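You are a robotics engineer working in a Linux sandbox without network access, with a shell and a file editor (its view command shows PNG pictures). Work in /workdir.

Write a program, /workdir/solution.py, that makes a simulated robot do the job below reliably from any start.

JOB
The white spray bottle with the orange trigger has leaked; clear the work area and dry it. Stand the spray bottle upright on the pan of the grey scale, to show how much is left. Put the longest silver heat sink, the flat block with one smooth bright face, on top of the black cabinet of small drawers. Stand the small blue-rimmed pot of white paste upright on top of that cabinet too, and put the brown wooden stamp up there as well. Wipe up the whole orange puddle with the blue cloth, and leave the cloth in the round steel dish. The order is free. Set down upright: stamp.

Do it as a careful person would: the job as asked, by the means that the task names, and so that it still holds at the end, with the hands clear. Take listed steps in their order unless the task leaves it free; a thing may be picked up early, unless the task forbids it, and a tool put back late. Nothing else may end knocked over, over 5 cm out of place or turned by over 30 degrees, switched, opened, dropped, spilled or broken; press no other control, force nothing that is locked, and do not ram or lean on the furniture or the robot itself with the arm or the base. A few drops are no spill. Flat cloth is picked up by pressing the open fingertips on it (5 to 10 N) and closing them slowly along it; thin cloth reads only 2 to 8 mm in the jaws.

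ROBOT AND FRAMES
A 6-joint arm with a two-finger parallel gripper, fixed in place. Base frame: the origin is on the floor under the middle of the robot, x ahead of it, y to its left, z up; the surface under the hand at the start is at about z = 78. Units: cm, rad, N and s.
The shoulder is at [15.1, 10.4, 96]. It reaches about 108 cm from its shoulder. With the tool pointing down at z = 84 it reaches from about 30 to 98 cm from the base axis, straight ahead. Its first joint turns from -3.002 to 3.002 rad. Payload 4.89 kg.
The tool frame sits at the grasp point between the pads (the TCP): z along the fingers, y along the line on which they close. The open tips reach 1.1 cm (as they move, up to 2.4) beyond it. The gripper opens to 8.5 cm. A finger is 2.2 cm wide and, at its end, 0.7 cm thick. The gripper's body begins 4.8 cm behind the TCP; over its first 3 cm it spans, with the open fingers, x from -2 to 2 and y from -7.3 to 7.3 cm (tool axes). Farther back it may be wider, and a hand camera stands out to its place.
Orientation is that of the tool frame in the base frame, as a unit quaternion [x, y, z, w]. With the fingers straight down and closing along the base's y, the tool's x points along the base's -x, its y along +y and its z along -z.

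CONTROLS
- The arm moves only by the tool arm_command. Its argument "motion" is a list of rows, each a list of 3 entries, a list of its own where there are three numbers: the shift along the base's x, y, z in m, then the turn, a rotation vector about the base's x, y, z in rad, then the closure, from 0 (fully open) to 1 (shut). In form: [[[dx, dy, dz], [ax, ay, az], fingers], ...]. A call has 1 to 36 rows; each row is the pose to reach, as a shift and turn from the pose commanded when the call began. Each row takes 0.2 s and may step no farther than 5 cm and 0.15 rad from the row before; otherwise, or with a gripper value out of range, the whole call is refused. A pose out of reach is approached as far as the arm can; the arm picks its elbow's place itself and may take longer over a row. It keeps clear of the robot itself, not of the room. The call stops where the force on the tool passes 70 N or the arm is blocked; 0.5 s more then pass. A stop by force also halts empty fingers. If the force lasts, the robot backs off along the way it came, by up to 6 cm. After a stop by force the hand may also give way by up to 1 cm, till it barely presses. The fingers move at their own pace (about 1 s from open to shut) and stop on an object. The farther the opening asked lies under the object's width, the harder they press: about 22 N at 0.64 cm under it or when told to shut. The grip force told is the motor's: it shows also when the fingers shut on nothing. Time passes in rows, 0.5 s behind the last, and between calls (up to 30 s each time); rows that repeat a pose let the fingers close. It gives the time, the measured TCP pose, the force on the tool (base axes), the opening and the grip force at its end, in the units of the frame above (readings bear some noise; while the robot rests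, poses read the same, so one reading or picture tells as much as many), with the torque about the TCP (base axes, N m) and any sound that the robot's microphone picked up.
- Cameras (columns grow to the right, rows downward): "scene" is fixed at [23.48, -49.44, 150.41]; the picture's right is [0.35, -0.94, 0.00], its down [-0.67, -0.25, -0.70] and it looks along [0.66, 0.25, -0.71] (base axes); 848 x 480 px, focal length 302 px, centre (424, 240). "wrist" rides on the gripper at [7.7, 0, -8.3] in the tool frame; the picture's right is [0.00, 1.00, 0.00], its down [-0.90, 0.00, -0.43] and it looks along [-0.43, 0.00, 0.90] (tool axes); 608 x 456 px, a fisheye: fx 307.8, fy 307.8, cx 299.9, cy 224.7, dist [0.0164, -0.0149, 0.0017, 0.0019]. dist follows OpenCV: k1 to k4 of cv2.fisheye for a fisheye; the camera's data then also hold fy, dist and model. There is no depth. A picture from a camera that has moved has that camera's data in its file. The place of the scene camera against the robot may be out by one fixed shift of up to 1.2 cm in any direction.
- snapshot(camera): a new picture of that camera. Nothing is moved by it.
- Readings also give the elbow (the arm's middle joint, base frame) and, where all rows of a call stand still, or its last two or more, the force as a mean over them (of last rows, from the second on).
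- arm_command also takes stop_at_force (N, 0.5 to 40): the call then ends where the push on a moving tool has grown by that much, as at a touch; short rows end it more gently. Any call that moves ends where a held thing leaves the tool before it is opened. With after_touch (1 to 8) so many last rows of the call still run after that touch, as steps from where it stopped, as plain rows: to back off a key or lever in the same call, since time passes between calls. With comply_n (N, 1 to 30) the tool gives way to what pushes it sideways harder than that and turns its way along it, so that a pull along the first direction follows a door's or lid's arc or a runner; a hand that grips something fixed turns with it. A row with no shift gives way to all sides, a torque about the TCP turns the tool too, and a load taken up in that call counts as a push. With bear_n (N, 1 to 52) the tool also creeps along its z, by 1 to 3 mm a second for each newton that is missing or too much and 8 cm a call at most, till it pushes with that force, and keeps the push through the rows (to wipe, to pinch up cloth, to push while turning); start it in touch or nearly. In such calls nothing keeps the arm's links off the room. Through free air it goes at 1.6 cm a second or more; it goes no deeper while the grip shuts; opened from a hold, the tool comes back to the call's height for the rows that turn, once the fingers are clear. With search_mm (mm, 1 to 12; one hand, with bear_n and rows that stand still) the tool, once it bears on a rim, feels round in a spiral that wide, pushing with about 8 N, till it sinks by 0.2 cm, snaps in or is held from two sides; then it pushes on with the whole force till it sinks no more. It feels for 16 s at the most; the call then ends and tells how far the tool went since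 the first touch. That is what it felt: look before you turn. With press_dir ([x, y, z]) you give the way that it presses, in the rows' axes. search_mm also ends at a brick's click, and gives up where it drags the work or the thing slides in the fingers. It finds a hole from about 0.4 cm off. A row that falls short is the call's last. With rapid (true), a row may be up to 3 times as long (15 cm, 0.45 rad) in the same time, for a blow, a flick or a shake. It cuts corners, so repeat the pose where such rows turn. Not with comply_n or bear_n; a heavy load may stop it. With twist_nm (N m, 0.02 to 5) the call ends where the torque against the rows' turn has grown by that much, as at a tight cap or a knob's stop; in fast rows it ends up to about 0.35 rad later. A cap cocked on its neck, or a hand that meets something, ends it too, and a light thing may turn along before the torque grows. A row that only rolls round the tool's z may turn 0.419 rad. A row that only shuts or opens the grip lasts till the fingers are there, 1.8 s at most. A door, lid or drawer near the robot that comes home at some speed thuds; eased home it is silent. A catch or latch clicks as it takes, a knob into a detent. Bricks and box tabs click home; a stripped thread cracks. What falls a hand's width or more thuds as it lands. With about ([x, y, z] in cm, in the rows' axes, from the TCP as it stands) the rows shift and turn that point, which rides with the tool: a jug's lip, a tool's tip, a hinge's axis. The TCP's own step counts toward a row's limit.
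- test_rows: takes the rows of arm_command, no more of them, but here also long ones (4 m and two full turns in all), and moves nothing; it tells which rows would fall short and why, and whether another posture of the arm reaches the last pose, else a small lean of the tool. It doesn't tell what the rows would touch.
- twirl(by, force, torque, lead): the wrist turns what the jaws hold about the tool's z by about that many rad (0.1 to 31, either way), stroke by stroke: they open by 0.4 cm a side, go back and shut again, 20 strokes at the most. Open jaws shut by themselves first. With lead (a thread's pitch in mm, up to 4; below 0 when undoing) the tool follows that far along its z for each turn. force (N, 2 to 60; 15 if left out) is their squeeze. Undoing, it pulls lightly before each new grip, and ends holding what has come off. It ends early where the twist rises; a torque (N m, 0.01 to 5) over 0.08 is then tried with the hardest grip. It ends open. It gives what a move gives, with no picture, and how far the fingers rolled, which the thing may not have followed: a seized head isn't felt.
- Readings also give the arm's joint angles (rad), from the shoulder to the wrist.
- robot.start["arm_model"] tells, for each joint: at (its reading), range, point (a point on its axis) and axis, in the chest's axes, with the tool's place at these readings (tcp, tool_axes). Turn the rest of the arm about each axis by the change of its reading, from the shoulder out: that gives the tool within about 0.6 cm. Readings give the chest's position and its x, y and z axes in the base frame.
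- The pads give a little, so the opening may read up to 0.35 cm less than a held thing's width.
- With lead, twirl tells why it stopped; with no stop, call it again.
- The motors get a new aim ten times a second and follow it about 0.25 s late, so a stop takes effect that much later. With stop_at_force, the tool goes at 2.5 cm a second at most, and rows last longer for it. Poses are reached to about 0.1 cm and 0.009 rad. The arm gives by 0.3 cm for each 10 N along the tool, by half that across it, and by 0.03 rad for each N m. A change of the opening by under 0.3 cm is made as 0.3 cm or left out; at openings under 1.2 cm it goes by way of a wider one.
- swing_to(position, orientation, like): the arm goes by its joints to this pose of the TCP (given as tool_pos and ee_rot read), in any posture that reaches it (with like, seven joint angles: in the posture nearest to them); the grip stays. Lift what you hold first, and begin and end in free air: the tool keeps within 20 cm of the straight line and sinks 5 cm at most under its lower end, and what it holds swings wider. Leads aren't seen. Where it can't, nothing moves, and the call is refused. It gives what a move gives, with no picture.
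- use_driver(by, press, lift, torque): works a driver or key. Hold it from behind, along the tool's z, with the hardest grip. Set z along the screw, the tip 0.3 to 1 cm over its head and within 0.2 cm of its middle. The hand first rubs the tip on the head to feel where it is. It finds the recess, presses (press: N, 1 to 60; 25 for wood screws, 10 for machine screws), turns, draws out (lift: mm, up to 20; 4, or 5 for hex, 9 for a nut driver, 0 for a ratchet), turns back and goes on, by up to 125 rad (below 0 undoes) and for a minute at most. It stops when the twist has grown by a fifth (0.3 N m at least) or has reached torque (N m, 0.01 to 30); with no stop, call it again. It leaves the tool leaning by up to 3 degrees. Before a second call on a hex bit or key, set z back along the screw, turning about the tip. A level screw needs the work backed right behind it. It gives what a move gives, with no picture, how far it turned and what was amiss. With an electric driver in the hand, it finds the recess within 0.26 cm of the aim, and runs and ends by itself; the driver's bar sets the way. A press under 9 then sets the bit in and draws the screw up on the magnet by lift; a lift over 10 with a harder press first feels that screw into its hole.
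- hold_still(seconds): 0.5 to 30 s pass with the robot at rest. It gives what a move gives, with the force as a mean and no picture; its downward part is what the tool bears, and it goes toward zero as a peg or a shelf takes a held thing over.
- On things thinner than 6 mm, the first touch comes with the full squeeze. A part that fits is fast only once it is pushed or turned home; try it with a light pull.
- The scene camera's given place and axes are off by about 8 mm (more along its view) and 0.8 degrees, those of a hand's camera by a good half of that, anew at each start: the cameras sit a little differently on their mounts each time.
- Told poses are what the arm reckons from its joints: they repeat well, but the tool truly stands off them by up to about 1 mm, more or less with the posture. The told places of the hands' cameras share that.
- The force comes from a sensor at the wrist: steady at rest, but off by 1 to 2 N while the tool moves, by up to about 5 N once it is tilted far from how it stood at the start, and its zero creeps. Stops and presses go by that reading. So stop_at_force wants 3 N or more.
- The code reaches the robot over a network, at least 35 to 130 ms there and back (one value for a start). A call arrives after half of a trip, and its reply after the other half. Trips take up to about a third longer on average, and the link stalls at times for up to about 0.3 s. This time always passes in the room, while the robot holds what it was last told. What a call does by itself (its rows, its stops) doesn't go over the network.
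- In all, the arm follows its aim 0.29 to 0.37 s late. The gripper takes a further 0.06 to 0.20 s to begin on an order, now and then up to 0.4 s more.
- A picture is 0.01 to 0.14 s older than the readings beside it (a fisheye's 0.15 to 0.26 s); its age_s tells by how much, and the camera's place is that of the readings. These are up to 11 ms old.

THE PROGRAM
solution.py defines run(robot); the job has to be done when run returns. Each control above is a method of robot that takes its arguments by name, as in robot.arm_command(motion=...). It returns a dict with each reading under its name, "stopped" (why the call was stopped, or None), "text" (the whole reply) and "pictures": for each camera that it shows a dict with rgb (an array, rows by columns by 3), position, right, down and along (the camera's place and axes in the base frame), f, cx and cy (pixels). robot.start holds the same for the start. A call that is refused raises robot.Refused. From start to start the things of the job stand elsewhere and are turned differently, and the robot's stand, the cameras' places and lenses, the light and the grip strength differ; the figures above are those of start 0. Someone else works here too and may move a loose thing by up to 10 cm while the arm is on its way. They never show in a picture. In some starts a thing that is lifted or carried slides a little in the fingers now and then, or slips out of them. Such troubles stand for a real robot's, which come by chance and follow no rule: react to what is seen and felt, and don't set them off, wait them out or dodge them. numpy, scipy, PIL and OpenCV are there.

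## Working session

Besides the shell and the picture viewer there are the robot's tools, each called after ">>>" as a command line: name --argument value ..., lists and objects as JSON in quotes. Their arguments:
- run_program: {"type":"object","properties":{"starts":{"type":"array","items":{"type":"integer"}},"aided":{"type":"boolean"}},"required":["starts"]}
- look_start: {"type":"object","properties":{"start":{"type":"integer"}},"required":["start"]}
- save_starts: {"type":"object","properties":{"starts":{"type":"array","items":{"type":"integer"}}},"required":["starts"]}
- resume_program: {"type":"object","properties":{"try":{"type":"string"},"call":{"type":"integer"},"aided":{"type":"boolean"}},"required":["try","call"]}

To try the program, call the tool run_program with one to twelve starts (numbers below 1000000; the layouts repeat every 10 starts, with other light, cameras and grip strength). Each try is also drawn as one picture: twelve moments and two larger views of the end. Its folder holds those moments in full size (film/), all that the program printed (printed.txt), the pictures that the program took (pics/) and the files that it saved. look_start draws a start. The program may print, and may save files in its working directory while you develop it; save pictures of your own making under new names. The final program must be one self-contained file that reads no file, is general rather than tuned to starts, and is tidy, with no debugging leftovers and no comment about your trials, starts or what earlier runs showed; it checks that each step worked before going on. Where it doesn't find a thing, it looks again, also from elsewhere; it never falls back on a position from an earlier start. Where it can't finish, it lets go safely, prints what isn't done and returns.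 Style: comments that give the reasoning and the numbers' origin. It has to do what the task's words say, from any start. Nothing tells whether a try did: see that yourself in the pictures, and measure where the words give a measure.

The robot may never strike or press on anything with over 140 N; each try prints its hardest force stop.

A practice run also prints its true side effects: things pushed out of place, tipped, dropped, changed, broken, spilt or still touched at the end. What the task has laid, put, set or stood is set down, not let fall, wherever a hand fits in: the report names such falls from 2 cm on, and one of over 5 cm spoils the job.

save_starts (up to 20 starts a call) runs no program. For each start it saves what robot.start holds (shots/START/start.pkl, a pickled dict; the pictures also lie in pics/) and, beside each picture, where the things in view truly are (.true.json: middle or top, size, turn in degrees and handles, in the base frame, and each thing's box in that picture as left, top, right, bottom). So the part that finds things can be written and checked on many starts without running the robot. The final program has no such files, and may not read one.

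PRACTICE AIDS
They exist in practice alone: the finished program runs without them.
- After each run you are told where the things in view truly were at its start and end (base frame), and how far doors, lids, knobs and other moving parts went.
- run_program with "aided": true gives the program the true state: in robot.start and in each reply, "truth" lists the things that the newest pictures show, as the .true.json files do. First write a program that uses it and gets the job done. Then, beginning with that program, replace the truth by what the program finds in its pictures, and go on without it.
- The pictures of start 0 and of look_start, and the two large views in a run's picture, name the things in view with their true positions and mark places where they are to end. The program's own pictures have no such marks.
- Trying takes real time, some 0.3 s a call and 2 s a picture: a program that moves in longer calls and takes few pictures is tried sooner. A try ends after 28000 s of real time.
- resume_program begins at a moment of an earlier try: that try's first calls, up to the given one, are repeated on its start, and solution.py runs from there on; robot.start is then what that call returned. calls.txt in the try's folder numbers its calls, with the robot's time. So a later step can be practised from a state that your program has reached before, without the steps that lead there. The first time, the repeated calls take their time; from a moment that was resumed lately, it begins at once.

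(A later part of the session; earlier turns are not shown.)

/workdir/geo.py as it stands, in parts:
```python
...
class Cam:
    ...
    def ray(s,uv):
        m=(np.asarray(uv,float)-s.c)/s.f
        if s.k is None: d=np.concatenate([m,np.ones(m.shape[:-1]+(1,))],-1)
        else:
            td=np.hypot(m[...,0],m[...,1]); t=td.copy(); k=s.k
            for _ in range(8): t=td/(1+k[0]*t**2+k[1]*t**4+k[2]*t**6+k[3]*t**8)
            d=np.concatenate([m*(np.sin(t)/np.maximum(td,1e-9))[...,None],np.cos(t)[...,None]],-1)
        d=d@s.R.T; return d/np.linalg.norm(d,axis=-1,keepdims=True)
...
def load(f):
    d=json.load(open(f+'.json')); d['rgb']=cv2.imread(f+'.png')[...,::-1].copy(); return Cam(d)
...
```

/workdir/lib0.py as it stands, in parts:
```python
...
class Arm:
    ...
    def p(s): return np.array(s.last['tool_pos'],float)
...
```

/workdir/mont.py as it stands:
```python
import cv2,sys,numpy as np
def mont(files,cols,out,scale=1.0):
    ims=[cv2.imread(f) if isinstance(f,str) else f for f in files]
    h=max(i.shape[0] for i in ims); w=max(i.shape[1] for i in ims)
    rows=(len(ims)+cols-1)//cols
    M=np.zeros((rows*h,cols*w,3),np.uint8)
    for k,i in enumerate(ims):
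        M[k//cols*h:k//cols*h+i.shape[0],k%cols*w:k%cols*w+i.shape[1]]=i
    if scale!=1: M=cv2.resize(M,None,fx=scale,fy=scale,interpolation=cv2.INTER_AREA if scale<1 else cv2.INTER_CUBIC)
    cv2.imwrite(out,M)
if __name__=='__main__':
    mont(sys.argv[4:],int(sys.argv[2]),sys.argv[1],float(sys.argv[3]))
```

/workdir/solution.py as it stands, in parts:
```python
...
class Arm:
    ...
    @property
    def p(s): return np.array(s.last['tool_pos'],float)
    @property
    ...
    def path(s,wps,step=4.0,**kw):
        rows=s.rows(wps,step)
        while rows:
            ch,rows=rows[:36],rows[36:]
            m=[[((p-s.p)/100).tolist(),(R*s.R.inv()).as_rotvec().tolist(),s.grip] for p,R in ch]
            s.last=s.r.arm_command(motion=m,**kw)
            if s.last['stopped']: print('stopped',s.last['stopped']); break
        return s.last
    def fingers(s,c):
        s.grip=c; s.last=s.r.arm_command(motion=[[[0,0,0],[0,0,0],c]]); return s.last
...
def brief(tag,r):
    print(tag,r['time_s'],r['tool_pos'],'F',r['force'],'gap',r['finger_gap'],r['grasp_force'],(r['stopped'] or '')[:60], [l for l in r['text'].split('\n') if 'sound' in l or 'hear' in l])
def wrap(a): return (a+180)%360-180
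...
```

>>> resume_program --try "004_start0" --call 98 --aided true

```text
start 0: the program ran to its end; ended at 189 s after 25 calls; force stops 0; side effects: none; picture: runs/007_start0/film.png
truly, at the start (base frame, cm): bench cleaner bottle middle [48.5, -5.0, 89.2], turned 47.0 degrees; parts scale pan top [71.8, -31.0, 79.8], turned -90.0 degrees; long heat sink middle [61.3, -5.5, 79.4], turned -5.0 degrees; small parts cabinet top top [94.0, 7.0, 108.0], turned -90.0 degrees; thermal paste pot middle [67.6, 14.6, 79.7], turned 129.0 degrees; rubber stamp middle [73.5, 39.5, 81.3], turned -90.0 degrees; microfibre cloth middle [48.1, 39.9, 78.3], its own corners [[31.6, 56.9, 78.3], [31.3, 24.5, 78.4], [63.6, 23.7, 78.3], [63.8, 56.0, 78.5]], 100% lying open; steel dish middle [40.9, -34.4, 80.5], turned -131.0 degrees; bench cleaner bottle trigger middle [46.4, -7.3, 96.0], turned to -0.0 degrees (shut 0.0, open 20.0)
truly, at the end (base frame, cm): bench cleaner bottle middle [71.8, -31.0, 91.0], turned 0.0 degrees; parts scale pan top [71.8, -31.0, 79.8], turned -90.0 degrees; long heat sink middle [94.0, -5.0, 109.4], turned 0.0 degrees; small parts cabinet top top [94.0, 7.0, 108.0], turned -90.0 degrees; thermal paste pot middle [92.1, 7.0, 109.7], turned 129.0 degrees; rubber stamp middle [92.0, 18.9, 111.3], turned -100.0 degrees; microfibre cloth middle [43.0, -34.6, 82.3], its own corners [[35.5, -34.3, 81.3], [37.4, -35.2, 78.6], [38.3, -35.5, 79.0], [41.2, -30.8, 78.6]], 15% lying open; steel dish middle [40.9, -34.4, 80.5], turned -131.0 degrees; bench cleaner bottle trigger middle [68.8, -31.0, 97.8], turned to -0.0 degrees (shut 0.0, open 20.0); parts scale tare button middle [61.4, -36.5, 79.9], slid to -0.0 (shut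 0.0, open 0.2); parts scale middle [70.0, -31.0, 78.9], turned -90.0 degrees; lid middle [33.5, -55.5, 78.5], turned -90.0 degrees; white screw pot middle [35.0, -65.0, 79.7], turned -90.0 degrees; hand screwdriver middle [52.2, -66.4, 79.2], turned 10.0 degrees; board screw middle [36.2, -65.6, 78.7], turned 27.0 degrees; board screw middle [33.5, -65.6, 78.7], turned 152.0 degrees
truly, parts that move: bench cleaner bottle trigger turns from 0 (shut) to 20 (open) degrees: -0 at the start, -0 to -0 on the way, -0 at the end; parts scale tare button slides from 0 (shut) to 2 (open) mm: -0 at the start, -0 to -0 on the way, -0 at the end; bottom second small parts cabinet drawer slides from 0 (shut) to 125 (open) mm: 0 at the start, 0 to 0 on the way, 0 at the end; bottom third small parts cabinet drawer slides from 0 (shut) to 125 (open) mm: 0 at the start, 0 to 0 on the way, 0 at the end; third second small parts cabinet drawer slides from 0 (shut) to 125 (open) mm: 0 at the start, 0 to 0 on the way, 0 at the end; third third small parts cabinet drawer slides from 0 (shut) to 125 (open) mm: 0 at the start, 0 to 0 on the way, 0 at the end; second second small parts cabinet drawer slides from 0 (shut) to 125 (open) mm: 0 at the start, 0 to 0 on the way, 0 at the end; second third small parts cabinet drawer slides from 0 (shut) to 125 (open) mm: 0 at the start, 0 to 0 on the way, 0 at the end
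[55.3, 8.4, 79.8] 83.6 [(51.7, 78.6), (32.3, 79.5), (39.9, 78.3), (49.8, 78.4)] 0.26
    [40.9, -34.4, 80.5] -131.0
[55.3, 8.4, 79.9] 83.5 [(51.7, 78.4), (32.4, 79.3), (39.9, 78.3), (49.8, 78.3)] 0.26
    [40.9, -34.4, 80.5] -131.0
[52.5  8.4 78. ]
stopped stopped in row 12: the force on the tool changed by as much as was asked; the commanded pose now lies on the row's line, as far along as the tool got
touch 166.9 [52.51, 8.43, 80.52] F [0.3, 0.5, 4.0] gap 8.56 1.1 stopped in row 12: the force on the tool changed by as much  []
pinch 173.4 [52.56, 8.48, 81.69] F [0.3, 3.5, 8.0] gap 2.0 20.4  []
[55.0, 8.3, 80.0] 83.9 [(49.6, 78.4), (34.9, 80.2), (40.8, 78.3), (47.0, 78.2)] 0.2
    [40.9, -34.4, 80.5] -131.0
up 175.2 [52.4, 8.36, 99.68] F [-0.1, 0.1, -0.9] gap 1.84 16.3  []
[55.0, 8.3, 96.5] 101.7 [(43.7, 89.4), (40.5, 89.0), (42.4, 90.2), (46.1, 91.2)] 0.14
    [40.9, -34.4, 80.5] -131.0
[55.0, 8.3, 96.5] 101.7 [(43.7, 89.3), (40.9, 88.9), (42.5, 90.2), (46.1, 91.2)] 0.14
    [40.9, -34.4, 80.5] -131.0
[43.5, -34.6, 84.1] 89.1 [(5.6, 82.4), (3.9, 78.7), (2.7, 78.6), (2.6, 78.7)] 0.14
    [40.9, -34.4, 80.5] -131.0
stopped stopped in row 13: the force on the tool changed by as much as was asked; the commanded pose now lies on the row's line, as far along as the tool got
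dn 183.7 [40.94, -34.41, 82.52] F [0.1, 0.3, 4.6] gap 1.84 16.8 stopped in row 13: the force on the tool changed by as much  []
[43.1, -34.7, 81.8] 87.3 [(5.4, 81.7), (3.9, 78.6), (2.8, 78.7), (2.9, 78.6)] 0.13
    [40.9, -34.4, 80.5] -131.0
[43.0, -34.6, 82.3] 87.0 [(5.4, 81.3), (3.6, 78.6), (2.8, 79.0), (3.6, 78.6)] 0.15
    [40.9, -34.4, 80.5] -131.0
[43.0, -34.6, 82.3] 87.0 [(5.4, 81.3), (3.6, 78.6), (2.8, 79.0), (3.6, 78.6)] 0.15
    [40.9, -34.4, 80.5] -131.0
```

```bash
cd /workdir; D=$(ls -d runs/* | tail -1); echo $D; python3 mont.py v/a.png 4 0.7 $(ls $D/pics/*wrist.png | tail -7)
```

```text
runs/007_start0
```

View /workdir/v/a.png

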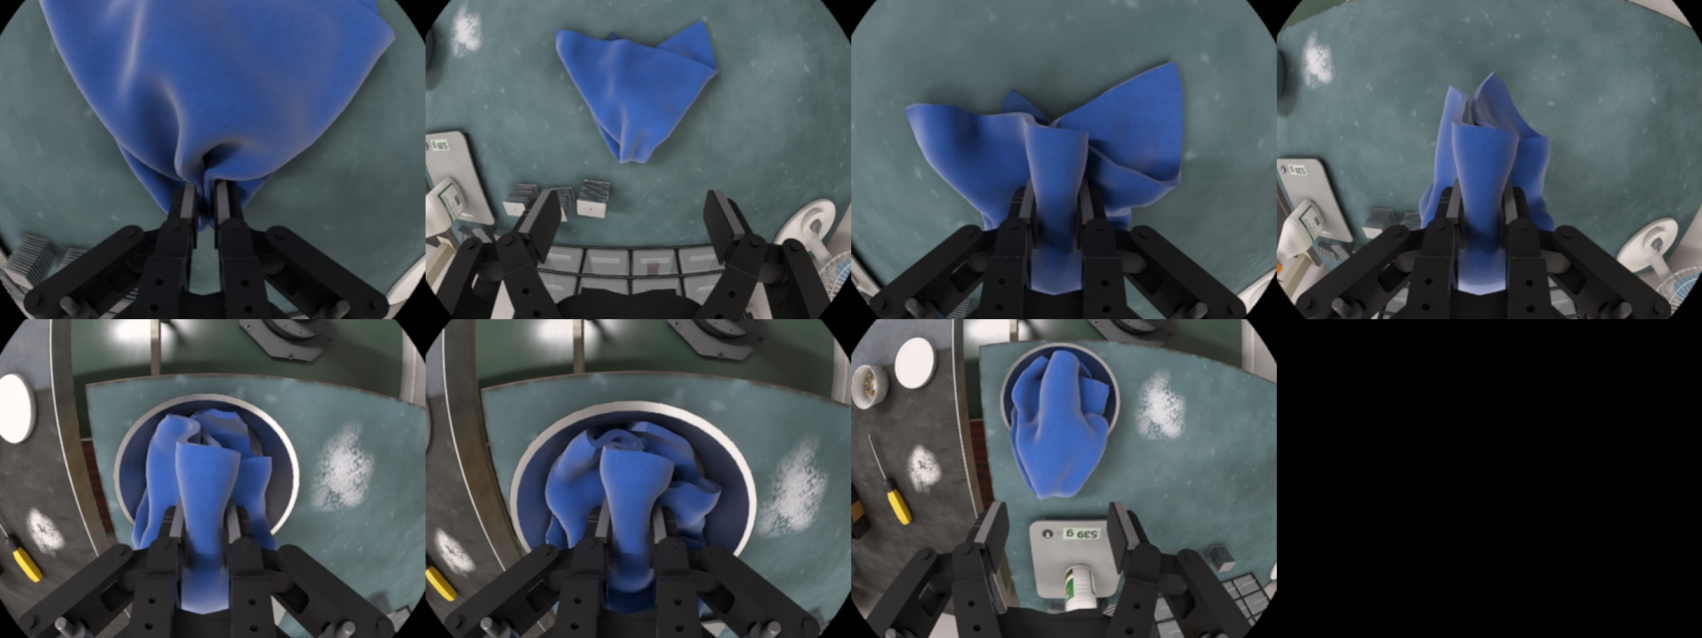

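```bash
cd /workdir; python3 - <<'E'
from geo import *
from mont import mont
s2=load('shots/2/pics/000_scene'); tcp=np.array([40.44,-36.75,127.27])
def at_y(c,uv,y):
    d=c.ray(np.array(uv,float)); return c.p+d*(y-c.p[1])/d[1]
for n,uv in dict(b1=(518,131),b2=(580,118),b3=(555,3),c1=(38,152),c2=(134,212),c3=(190,165),c4=(105,65),body=(300,120)).items():
    print(n,[(at_y(s2,(uv[0]/2+40,uv[1]/2),-36.75+dy)-tcp).round(1) for dy in (-1.5,)])
s7=load('shots/7/pics/000_scene'); s7.p+=[10,5,0]
s4=load('shots/4/pics/000_scene'); s4.p+=[0,5,0]
s0=load('shots/0/pics/000_scene')
# rightmost peg seen in start 7: base on the board at x=103.2, tip at the same y
for b,t in [((693,57),(660,54)),((638,47),(610,42))]:
    d=s7.ray(np.array(b,float)); B=s7.p+d*(103.2-s7.p[0])/d[0]
    print(B.round(1),at_y(s7,t,B[1]).round(1))
E
```

```text
b1 [array([ 2.7, -1.5, 10.6])]
b2 [array([ 4.9, -1.5, 10.5])]
b3 [array([ 4.8, -1.5, 14.1])]
c1 [array([-9.9, -1.5, 12.7])]
c2 [array([-8.9, -1.5, 10.6])]
c3 [array([-6.8, -1.5, 11.6])]
c4 [array([-7.1, -1.5, 14.4])]
body [array([-3.4, -1.5, 12.2])]
[103.2 -14.4 137.5] [ 93.8 -14.4 138.6]
[103.2  -1.9 137.1] [ 94.5  -1.9 138.5]
```

```bash
mkdir -p /workdir/src; cd /workdir; cat > src/arm.py <<'E'
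# --------------------------------------------------------------------------------------
# The arm
# --------------------------------------------------------------------------------------
class Pose(NamedTuple):
    """A pose of the TCP whose jaws close along a level line.

    yaw is the heading in degrees (0: jaws along the base's y, camera toward the robot). It is
    not wrapped, because it stands for the last joint's winding. lean, in degrees, swings the
    fingers from straight down toward that heading.
    """
    p: np.ndarray
    yaw: float = 0.0
    lean: float = 0.0

    @property
    def rot(self):
        """The tool's axes as columns."""
        return turn_z(self.yaw) @ turn_y(-self.lean) @ np.diag([-1.0, 1.0, -1.0])

    def shifted(self, x=0.0, y=0.0, z=0.0):
        return self._replace(p=self.p + (x, y, z))

    def at_height(self, z):
        return self.shifted(z=z - self.p[2])

    def backed(self, distance):
        """The pose drawn back along the fingers."""
        return self._replace(p=self.p - distance * self.rot[:, 2])

    def toward(self, other, share):
        return Pose(*(a + (b - a) * share for a, b in zip(self, other)))


def pose(x, y, z, yaw=0.0, lean=0.0):
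    return Pose(np.array([x, y, z], float), yaw, lean)


def tip_reach(gap):
    """How far the fingertips pass the TCP: 1.1 cm wide open, 2.4 cm shut, on their links' arc."""
    return 2.4 - 1.3 * (gap / FULL_GAP) ** 3


class Kinematics:
    """Closed-form posture (elbow up, wrist down) of the arm that robot.start describes."""

    def __init__(self, start):
        model = start["arm_model"]
        point = np.array(model["point"]) + start["chest position"]
        axis = np.array(model["axis"])
        tcp = np.array(model["tcp"]) + start["chest position"]
        side = axis[1]

        def in_plane(v):
            return np.linalg.norm(v - (v @ side) * side)

        self.base = point[0]
        self.upper = in_plane(point[3] - point[1])
        self.fore = in_plane(point[4] - point[3])
        self.offset = (point[5] - point[0]) @ side
        self.wrist = abs((point[6] - point[5]) @ axis[5])
        self.hand = (tcp - point[5]) @ axis[6]
        self.roll_limit = np.degrees(model["range"][6][1])
        self.elbow_range = model["range"][3]

    def links(self, at):
        """Balls (x, y, z, radius) along the wrist and forearm, or None if `at` is out of reach."""
        tool_x, _, tool_z = at.rot.T
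        wrist2 = at.p - self.hand * tool_z
        dx, dy = (wrist2 - self.base)[:2]
        radius = math.hypot(dx, dy)
        if radius < self.offset + 8:
            return None
        swing = math.atan2(dy, dx) - math.asin(self.offset / radius)
        out = np.array([math.cos(swing), math.sin(swing), 0.0])
        side = np.array([-out[1], out[0], 0.0])
        bend = np.cross(side, tool_z)
        if np.linalg.norm(bend) < 0.4:                      # near the wrist's singular line
            return None
        bend /= np.linalg.norm(bend)
        roll = math.degrees(math.atan2(np.cross(bend, tool_x) @ tool_z, bend @ tool_x))
        plain = math.degrees(swing) - at.yaw                # the roll if the hand were upright
        if abs(plain + wrap(roll - plain)) > self.roll_limit - 4:
            return None
        wrist1 = wrist2 + self.wrist * bend
        span = wrist1 - self.offset * side - self.base
        length = np.linalg.norm(span)
        cosine = (length ** 2 - self.upper ** 2 - self.fore ** 2) / (2 * self.upper * self.fore)
        if not math.cos(self.elbow_range[1] - 0.1) < cosine < math.cos(self.elbow_range[0] + 0.25):
            return None
        rise = math.atan2(span[2], span @ out) + math.acos(
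            (self.upper ** 2 + length ** 2 - self.fore ** 2) / (2 * self.upper * length))
        elbow = self.base + self.upper * (math.cos(rise) * out + [0, 0, math.sin(rise)])
        end = self.base + span
        # The hand has to stay off the arm's own column, shoulder and upper arm (radius 6 to 7.5).
        own = [self.base + (0, 0, h) for h in (-16, -8, 0)]
        own += [self.base + self.offset * side + (elbow - self.base) * s for s in np.linspace(0, 1, 7)]
        hand = [wrist1, wrist2, at.backed(16).p, at.backed(6).p, at.p + 8.4 * tool_x - 11 * tool_z]
        if cdist(own, hand).min() < 13.0:
            return None
        centres = [wrist2, wrist2 - 3 * tool_z, wrist1, wrist1 + 3 * bend, end, end - 3 * side]
        centres += [end + (elbow - end) * s for s in (0.2, 0.4, 0.6)]
        return np.column_stack([centres, np.full(len(centres), 4.6)])


def hand_balls(at, gap):
    """Balls (x, y, z, radius) that cover the fingers, the gripper's body and its two boxes."""
    half, tip = gap / 2, tip_reach(gap)
    balls = [(0, 0, -z, 4.0) for z in (11, 14, 17, 20)]
    balls += [(0, 0, -7, 2.6), (8.4, 0, -11, 3.0), (-4, 0, -11.5, 2.2)]
    for s in (-1, 1):
        balls += [(x, s * (half + 0.4), z, 0.6) for x in (-0.6, 0.6) for z in (tip - 0.6, tip - 2.0)]
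        balls += [(0, s * (half + 1.2), tip - 4.3, 1.5), (0, s * (3.2 + 0.55 * half), -5.8, 2.0)]
    balls = np.array(balls, float)
    balls[:, :3] = at.p + balls[:, :3] @ at.rot.T
    return balls


class Arm:
    """Moves by arm_command and keeps the newest readings."""

    def __init__(self, robot):
        self.robot = robot
        self.kinematics = Kinematics(robot.start)
        self.reading = robot.start
        self.closure = 0.0
        joints = robot.start["joint angles"]
        self._yaw = math.degrees(joints[0] - joints[6])

    @property
    def pose(self):
        _, tool_y, tool_z = Rotation.from_quat(self.reading["ee_rot"]).as_matrix().T
        yaw = self._yaw + wrap(math.degrees(math.atan2(-tool_y[0], tool_y[1])) - self._yaw)
        lean = math.degrees(math.atan2(tool_z @ turn_z(yaw)[:, 0], -tool_z[2]))
        return Pose(np.array(self.reading["tool_pos"], float), yaw, lean)

    @property
    def gap(self):
        return self.reading["finger_gap"]

    def command(self, rows, **options):
        self.reading = self.robot.arm_command(motion=rows, **options)
        joints = self.reading["joint angles"]
        self._yaw = math.degrees(joints[0] - joints[6])
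        return self.reading["stopped"]

    def move(self, *targets, step=4.0, **options):
        """Goes through the targets in rows of `step` cm at most; returns why it stopped early."""
        poses, last = [], self.pose
        for target in targets:
            turn = math.hypot(target.yaw - last.yaw, target.lean - last.lean)
            count = max(1, math.ceil(max(np.linalg.norm(target.p - last.p) / step, turn / ROW_TURN)))
            poses += [last.toward(target, (k + 1) / count) for k in range(count)]
            last = target
        for first in range(0, len(poses), MAX_ROWS):
            here = np.array(self.reading["tool_pos"])
            back = Rotation.from_quat(self.reading["ee_rot"]).inv()
            rows = [[((q.p - here) / 100).tolist(),
                     (Rotation.from_matrix(q.rot) * back).as_rotvec().tolist(), self.closure]
                    for q in poses[first:first + MAX_ROWS]]
            stopped = self.command(rows, **options)
            if stopped:
                return stopped
        return None

    def set_gap(self, gap):
        self.closure = float(np.clip(1 - gap / FULL_GAP, 0, 1))
        self.command([[[0, 0, 0], [0, 0, 0], self.closure]])

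    def rest_force(self):
        """The upward force on the tool at rest, where the sensor is steady."""
        self.reading = self.robot.hold_still(seconds=0.5)
        return self.reading.get("mean force", self.reading["force"])[2]
E
cat > src/head0.py <<'E'
import math, pickle
from typing import NamedTuple
import cv2
import numpy as np
from scipy.spatial.distance import cdist
from scipy.spatial.transform import Rotation
FULL_GAP=8.5; ROW_TURN=7.5; MAX_ROWS=36
def wrap(a): return (a+180)%360-180
def turn_z(d):
    c,s=math.cos(math.radians(d)),math.sin(math.radians(d)); return np.array([[c,-s,0],[s,c,0],[0,0,1]])
def turn_y(d):
    c,s=math.cos(math.radians(d)),math.sin(math.radians(d)); return np.array([[c,0,s],[0,1,0],[-s,0,c]])
E
cat > src/aided.py <<'E'
def run(robot):
    a=Arm(robot); K=a.kinematics; log=[dict(robot.start,tag='start')]; T={}; out=open('log.txt','w')
    def P(*x): print(*x,file=out,flush=True)
    def upd(r):
        for t in r['truth']:
            if 'small heat' in t['name'] or 'trigger' in t['name']: continue
            T[t['name']]=t
    upd(robot.start)
    def sn(tag):
        r=robot.snapshot(camera='wrist'); old=dict(T); upd(r); log.append(dict(r,tag=tag,reading=a.reading))
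        for n,t in T.items():
            if n in old and 'centre' in t and np.linalg.norm(np.subtract(old[n]['centre'],t['centre']))>0.5 and n!=cur[0]:
                P('   MOVED',tag,n,old[n]['centre'],t['centre'],old[n].get('yaw'),t.get('yaw'),t.get('tilt'))
    cur=[None]
    def br(tag,name=None):
        r=a.reading; s=''
        if name:
            t=T[name]; s=f"rel {((np.array(t['centre'])-a.pose.p)@a.pose.rot).round(1)} yaw {wrap(t['yaw']-a.pose.yaw):.0f} tilt {t['tilt']} c {t['centre']}"
        P(tag,r['time_s'],np.round(r['tool_pos'],1),'Fz',r['force'][2],'gap',r['finger_gap'],(r['stopped'] or '')[:90],s,r.get('sound',''),[l for l in r['text'].split('\n') if 'sound' in l or 'hear' in l] or '')
    a.move(a.pose.at_height(max(125,a.pose.p[2])))
    for q in [pose(42,-32,125),pose(42,0,125),pose(42,30,125)]: a.move(q); sn('survey')
    cab=np.array(T['small parts cabinet top']['top']); f=cab[0]-7.4; cy=cab[1]; o=cab-[94,7,108]
    for q in [pose(f-16,cy+25,125,0,-20),pose(f-16,cy-5,125,0,-20),pose(f-16,cy-36,125,0,-20),pose(f-12,cy-5,125,-170,0)]: a.move(q); sn('survey')
    def dist(X,skip):
        B=[(cab-[0,0,15],(7.4,19.4,15)),(o+[82,51,105],(6,14,14)),(o+[87,53,79],(9,9,3)),(o+[72,-5,81],(2.5,9,3)),(o+[79,-9,81],(2.5,2,3)),(o+[104,0,150],(10,70,16))]
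        for n,h in [('bench cleaner bottle',(4.5,4.5,11.3)),('steel dish',(6.5,6.5,2.5))]:
            if n!=skip: B.append((np.array(T[n]['centre']),h))
        return np.min([np.linalg.norm(np.maximum(np.abs(X-c)-h,0),axis=1) for c,h in B],axis=0)
    def plan(name,dz,yaws,leans):
        c=T[name]['centre']; best=None
        for y in yaws:
            for l in leans:
                g=pose(c[0],c[1],78+dz,y,l); cl=9
                for q in (g,g.backed(9),g.backed(9).at_height(120)):
                    L=K.links(q)
                    if L is None: cl=-99; break
                    b=np.vstack([L,hand_balls(q,8.5)]); cl=min(cl,(dist(b[:,:3],name)-b[:,3]).min())
                s=min(cl,2.5)-abs(y)/200-abs(l-leans[0])/30
                if best is None or s>best[0]: best=(s,cl,g)
        return best[2],best[1]
    def pp(name,dz,sym,leans,dest,zc):
        for attempt in range(3):
            t=T[name]
            if t['tilt']>10: P('TIPPED',t); return
            yaws=[t['yaw']+k*sym for k in range(-24,25) if abs(t['yaw']+k*sym)<220]
            g,cl=plan(name,dz,yaws,leans); P('==',name,'yaw',g.yaw,'lean',g.lean,'clear',round(cl,1))
            pre=g.backed(9)
            a.move(a.pose.at_height(max(a.pose.p[2],120)),pre.at_height(120)); sn('high '+name)
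            if np.linalg.norm(np.subtract(T[name]['centre'],t['centre']))>0.5: continue
            a.move(pre); sn('pre '+name)
            if np.linalg.norm(np.subtract(T[name]['centre'],t['centre']))>0.5: continue
            a.move(g,step=0.5,stop_at_force=10); sn('at '+name); br('at',name)
            if np.linalg.norm(np.subtract(T[name]['centre'],t['centre']))>1: a.move(pre); continue
            cur[0]=name
            a.set_gap(0); a.move(g.backed(5),step=1); sn('lift '+name); br('lift',name)
            d=pose(*(np.array(dest)+[0,0,dz]),0,g.lean)
            ok=True
            for tag,q in (('up',a.pose.at_height(zc)),('mid',a.pose.at_height(zc).toward(d.at_height(zc),0.5)),('over',d.at_height(zc))):
                if a.gap<1.5: ok=False; break
                a.move(q); sn(tag+' '+name); br(tag,name)
            if not ok or a.gap<1.5:
                a.set_gap(8.5); a.move(a.pose.at_height(max(112,a.pose.p[2]))); sn('lost '+name); br('LOST',name); cur[0]=None; continue
            a.move(d.shifted(z=2.5),step=1,stop_at_force=4) or a.move(d.shifted(z=-1),step=0.12,stop_at_force=4); sn('down '+name); br('down',name)
            a.set_gap(8.5); a.move(a.pose.backed(9),step=2); sn('done '+name); br('done',name); cur[0]=None
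            return
    pp('bench cleaner bottle',21.2,180,[0],T['parts scale pan']['top'],109)
    pp('long heat sink',2.6,180,[22,28,35],cab+[0,-12,0],116)
    pp('thermal paste pot',2.8,15,[22,28,35],cab+[-2,0,0],116)
    pp('rubber stamp',5.5,15,[22,28,35],cab+[-2,12,0],119)
    for q in [pose(f-2,cy,123,0,10),pose(f-12,cy-5,125,0,0),pose(f-12,cy-5,125,-170,0)]: a.move(q); sn('final')
    pickle.dump(log,open('log.pkl','wb'))
E
cat src/head0.py src/arm.py src/aided.py > solution.py
python3 - <<'E'
import pickle,sys
sys.path.insert(0,'/workdir')
from solution import *
K=Kinematics(pickle.load(open('/workdir/shots/0/start.pkl','rb'))); print(K.__dict__)
for q in [pose(37.53,-9.88,129.61),pose(70.6,32,125,0,-20),pose(74.6,2,125,-170,0),pose(84.6,7,123,0,10),pose(94,-5,116,0,22),pose(92,19,119,0,22),pose(31,-17,99,-46),pose(37,-13,80.6,-97,22),pose(37,-13,80.6,83,22),pose(39,14,80.8,0,22)]:
    L=K.links(q); print(q, None if L is None else L[[0,4],:3].round(1).tolist())
E
```

```text
{'base': array([6.000e+00, 2.000e-02, 9.598e+01]), 'upper': np.float64(42.49923030512883), 'fore': np.float64(39.201207483959415), 'offset': np.float64(13.395078), 'wrist': np.float64(10.001812000000003), 'hand': np.float64(24.206613000000008), 'roll_limit': np.float64(175.00021824019274), 'elbow_range': [0.03491, 2.86234]}
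Pose(p=array([ 37.53,  -9.88, 129.61]), yaw=0.0, lean=0.0) [[37.5, -9.9, 153.8], [21.2, -13.3, 153.8]]
Pose(p=array([ 70.6,  32. , 125. ]), yaw=0, lean=-20) None
Pose(p=array([ 74.6,   2. , 125. ]), yaw=-170, lean=0) [[74.6, 2.0, 149.2], [62.5, -9.5, 149.2]]
Pose(p=array([ 84.6,   7. , 123. ]), yaw=0, lean=10) [[80.4, 7.0, 146.8], [69.4, -5.5, 145.1]]
Pose(p=array([ 94.,  -5., 116.]), yaw=0, lean=22) [[84.9, -5.0, 138.4], [72.8, -15.9, 134.8]]
Pose(p=array([ 92.,  19., 119.]), yaw=0, lean=22) [[82.9, 19.0, 141.4], [74.6, 5.0, 137.7]]
Pose(p=array([ 31., -17.,  99.]), yaw=-46, lean=0.0) [[31.0, -17.0, 123.2], [14.4, -14.9, 123.2]]
Pose(p=array([ 37. , -13. ,  80.6]), yaw=-97, lean=22) [[38.1, -4.0, 103.0], [22.7, -10.2, 101.4]]
Pose(p=array([ 37. , -13. ,  80.6]), yaw=83, lean=22) [[35.9, -22.0, 103.0], [19.5, -21.1, 106.0]]
Pose(p=array([39. , 14. , 80.8]), yaw=0, lean=22) None
```

```bash
cd /workdir; sed -i 's/pose(f-16,cy+25,125,0,-20),pose(f-16,cy-5,125,0,-20),pose(f-16,cy-36,125,0,-20)/pose(f-18,cy+23,123,0,-10),pose(f-18,cy-5,123,0,-10),pose(f-18,cy-33,123,0,-10)/' src/aided.py; cat src/head0.py src/arm.py src/aided.py > solution.py; python3 - <<'E'
import pickle,sys
sys.path.insert(0,'/workdir')
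from solution import *
K=Kinematics(pickle.load(open('/workdir/shots/0/start.pkl','rb')))
for q in [pose(68.6,30,123,0,-10),pose(68.6,-36,123,0,-10),pose(42,-32,125),pose(64.6,-3,125,-170)]: print(K.links(q) is not None)
E
```

```text
False
False
True
True
```

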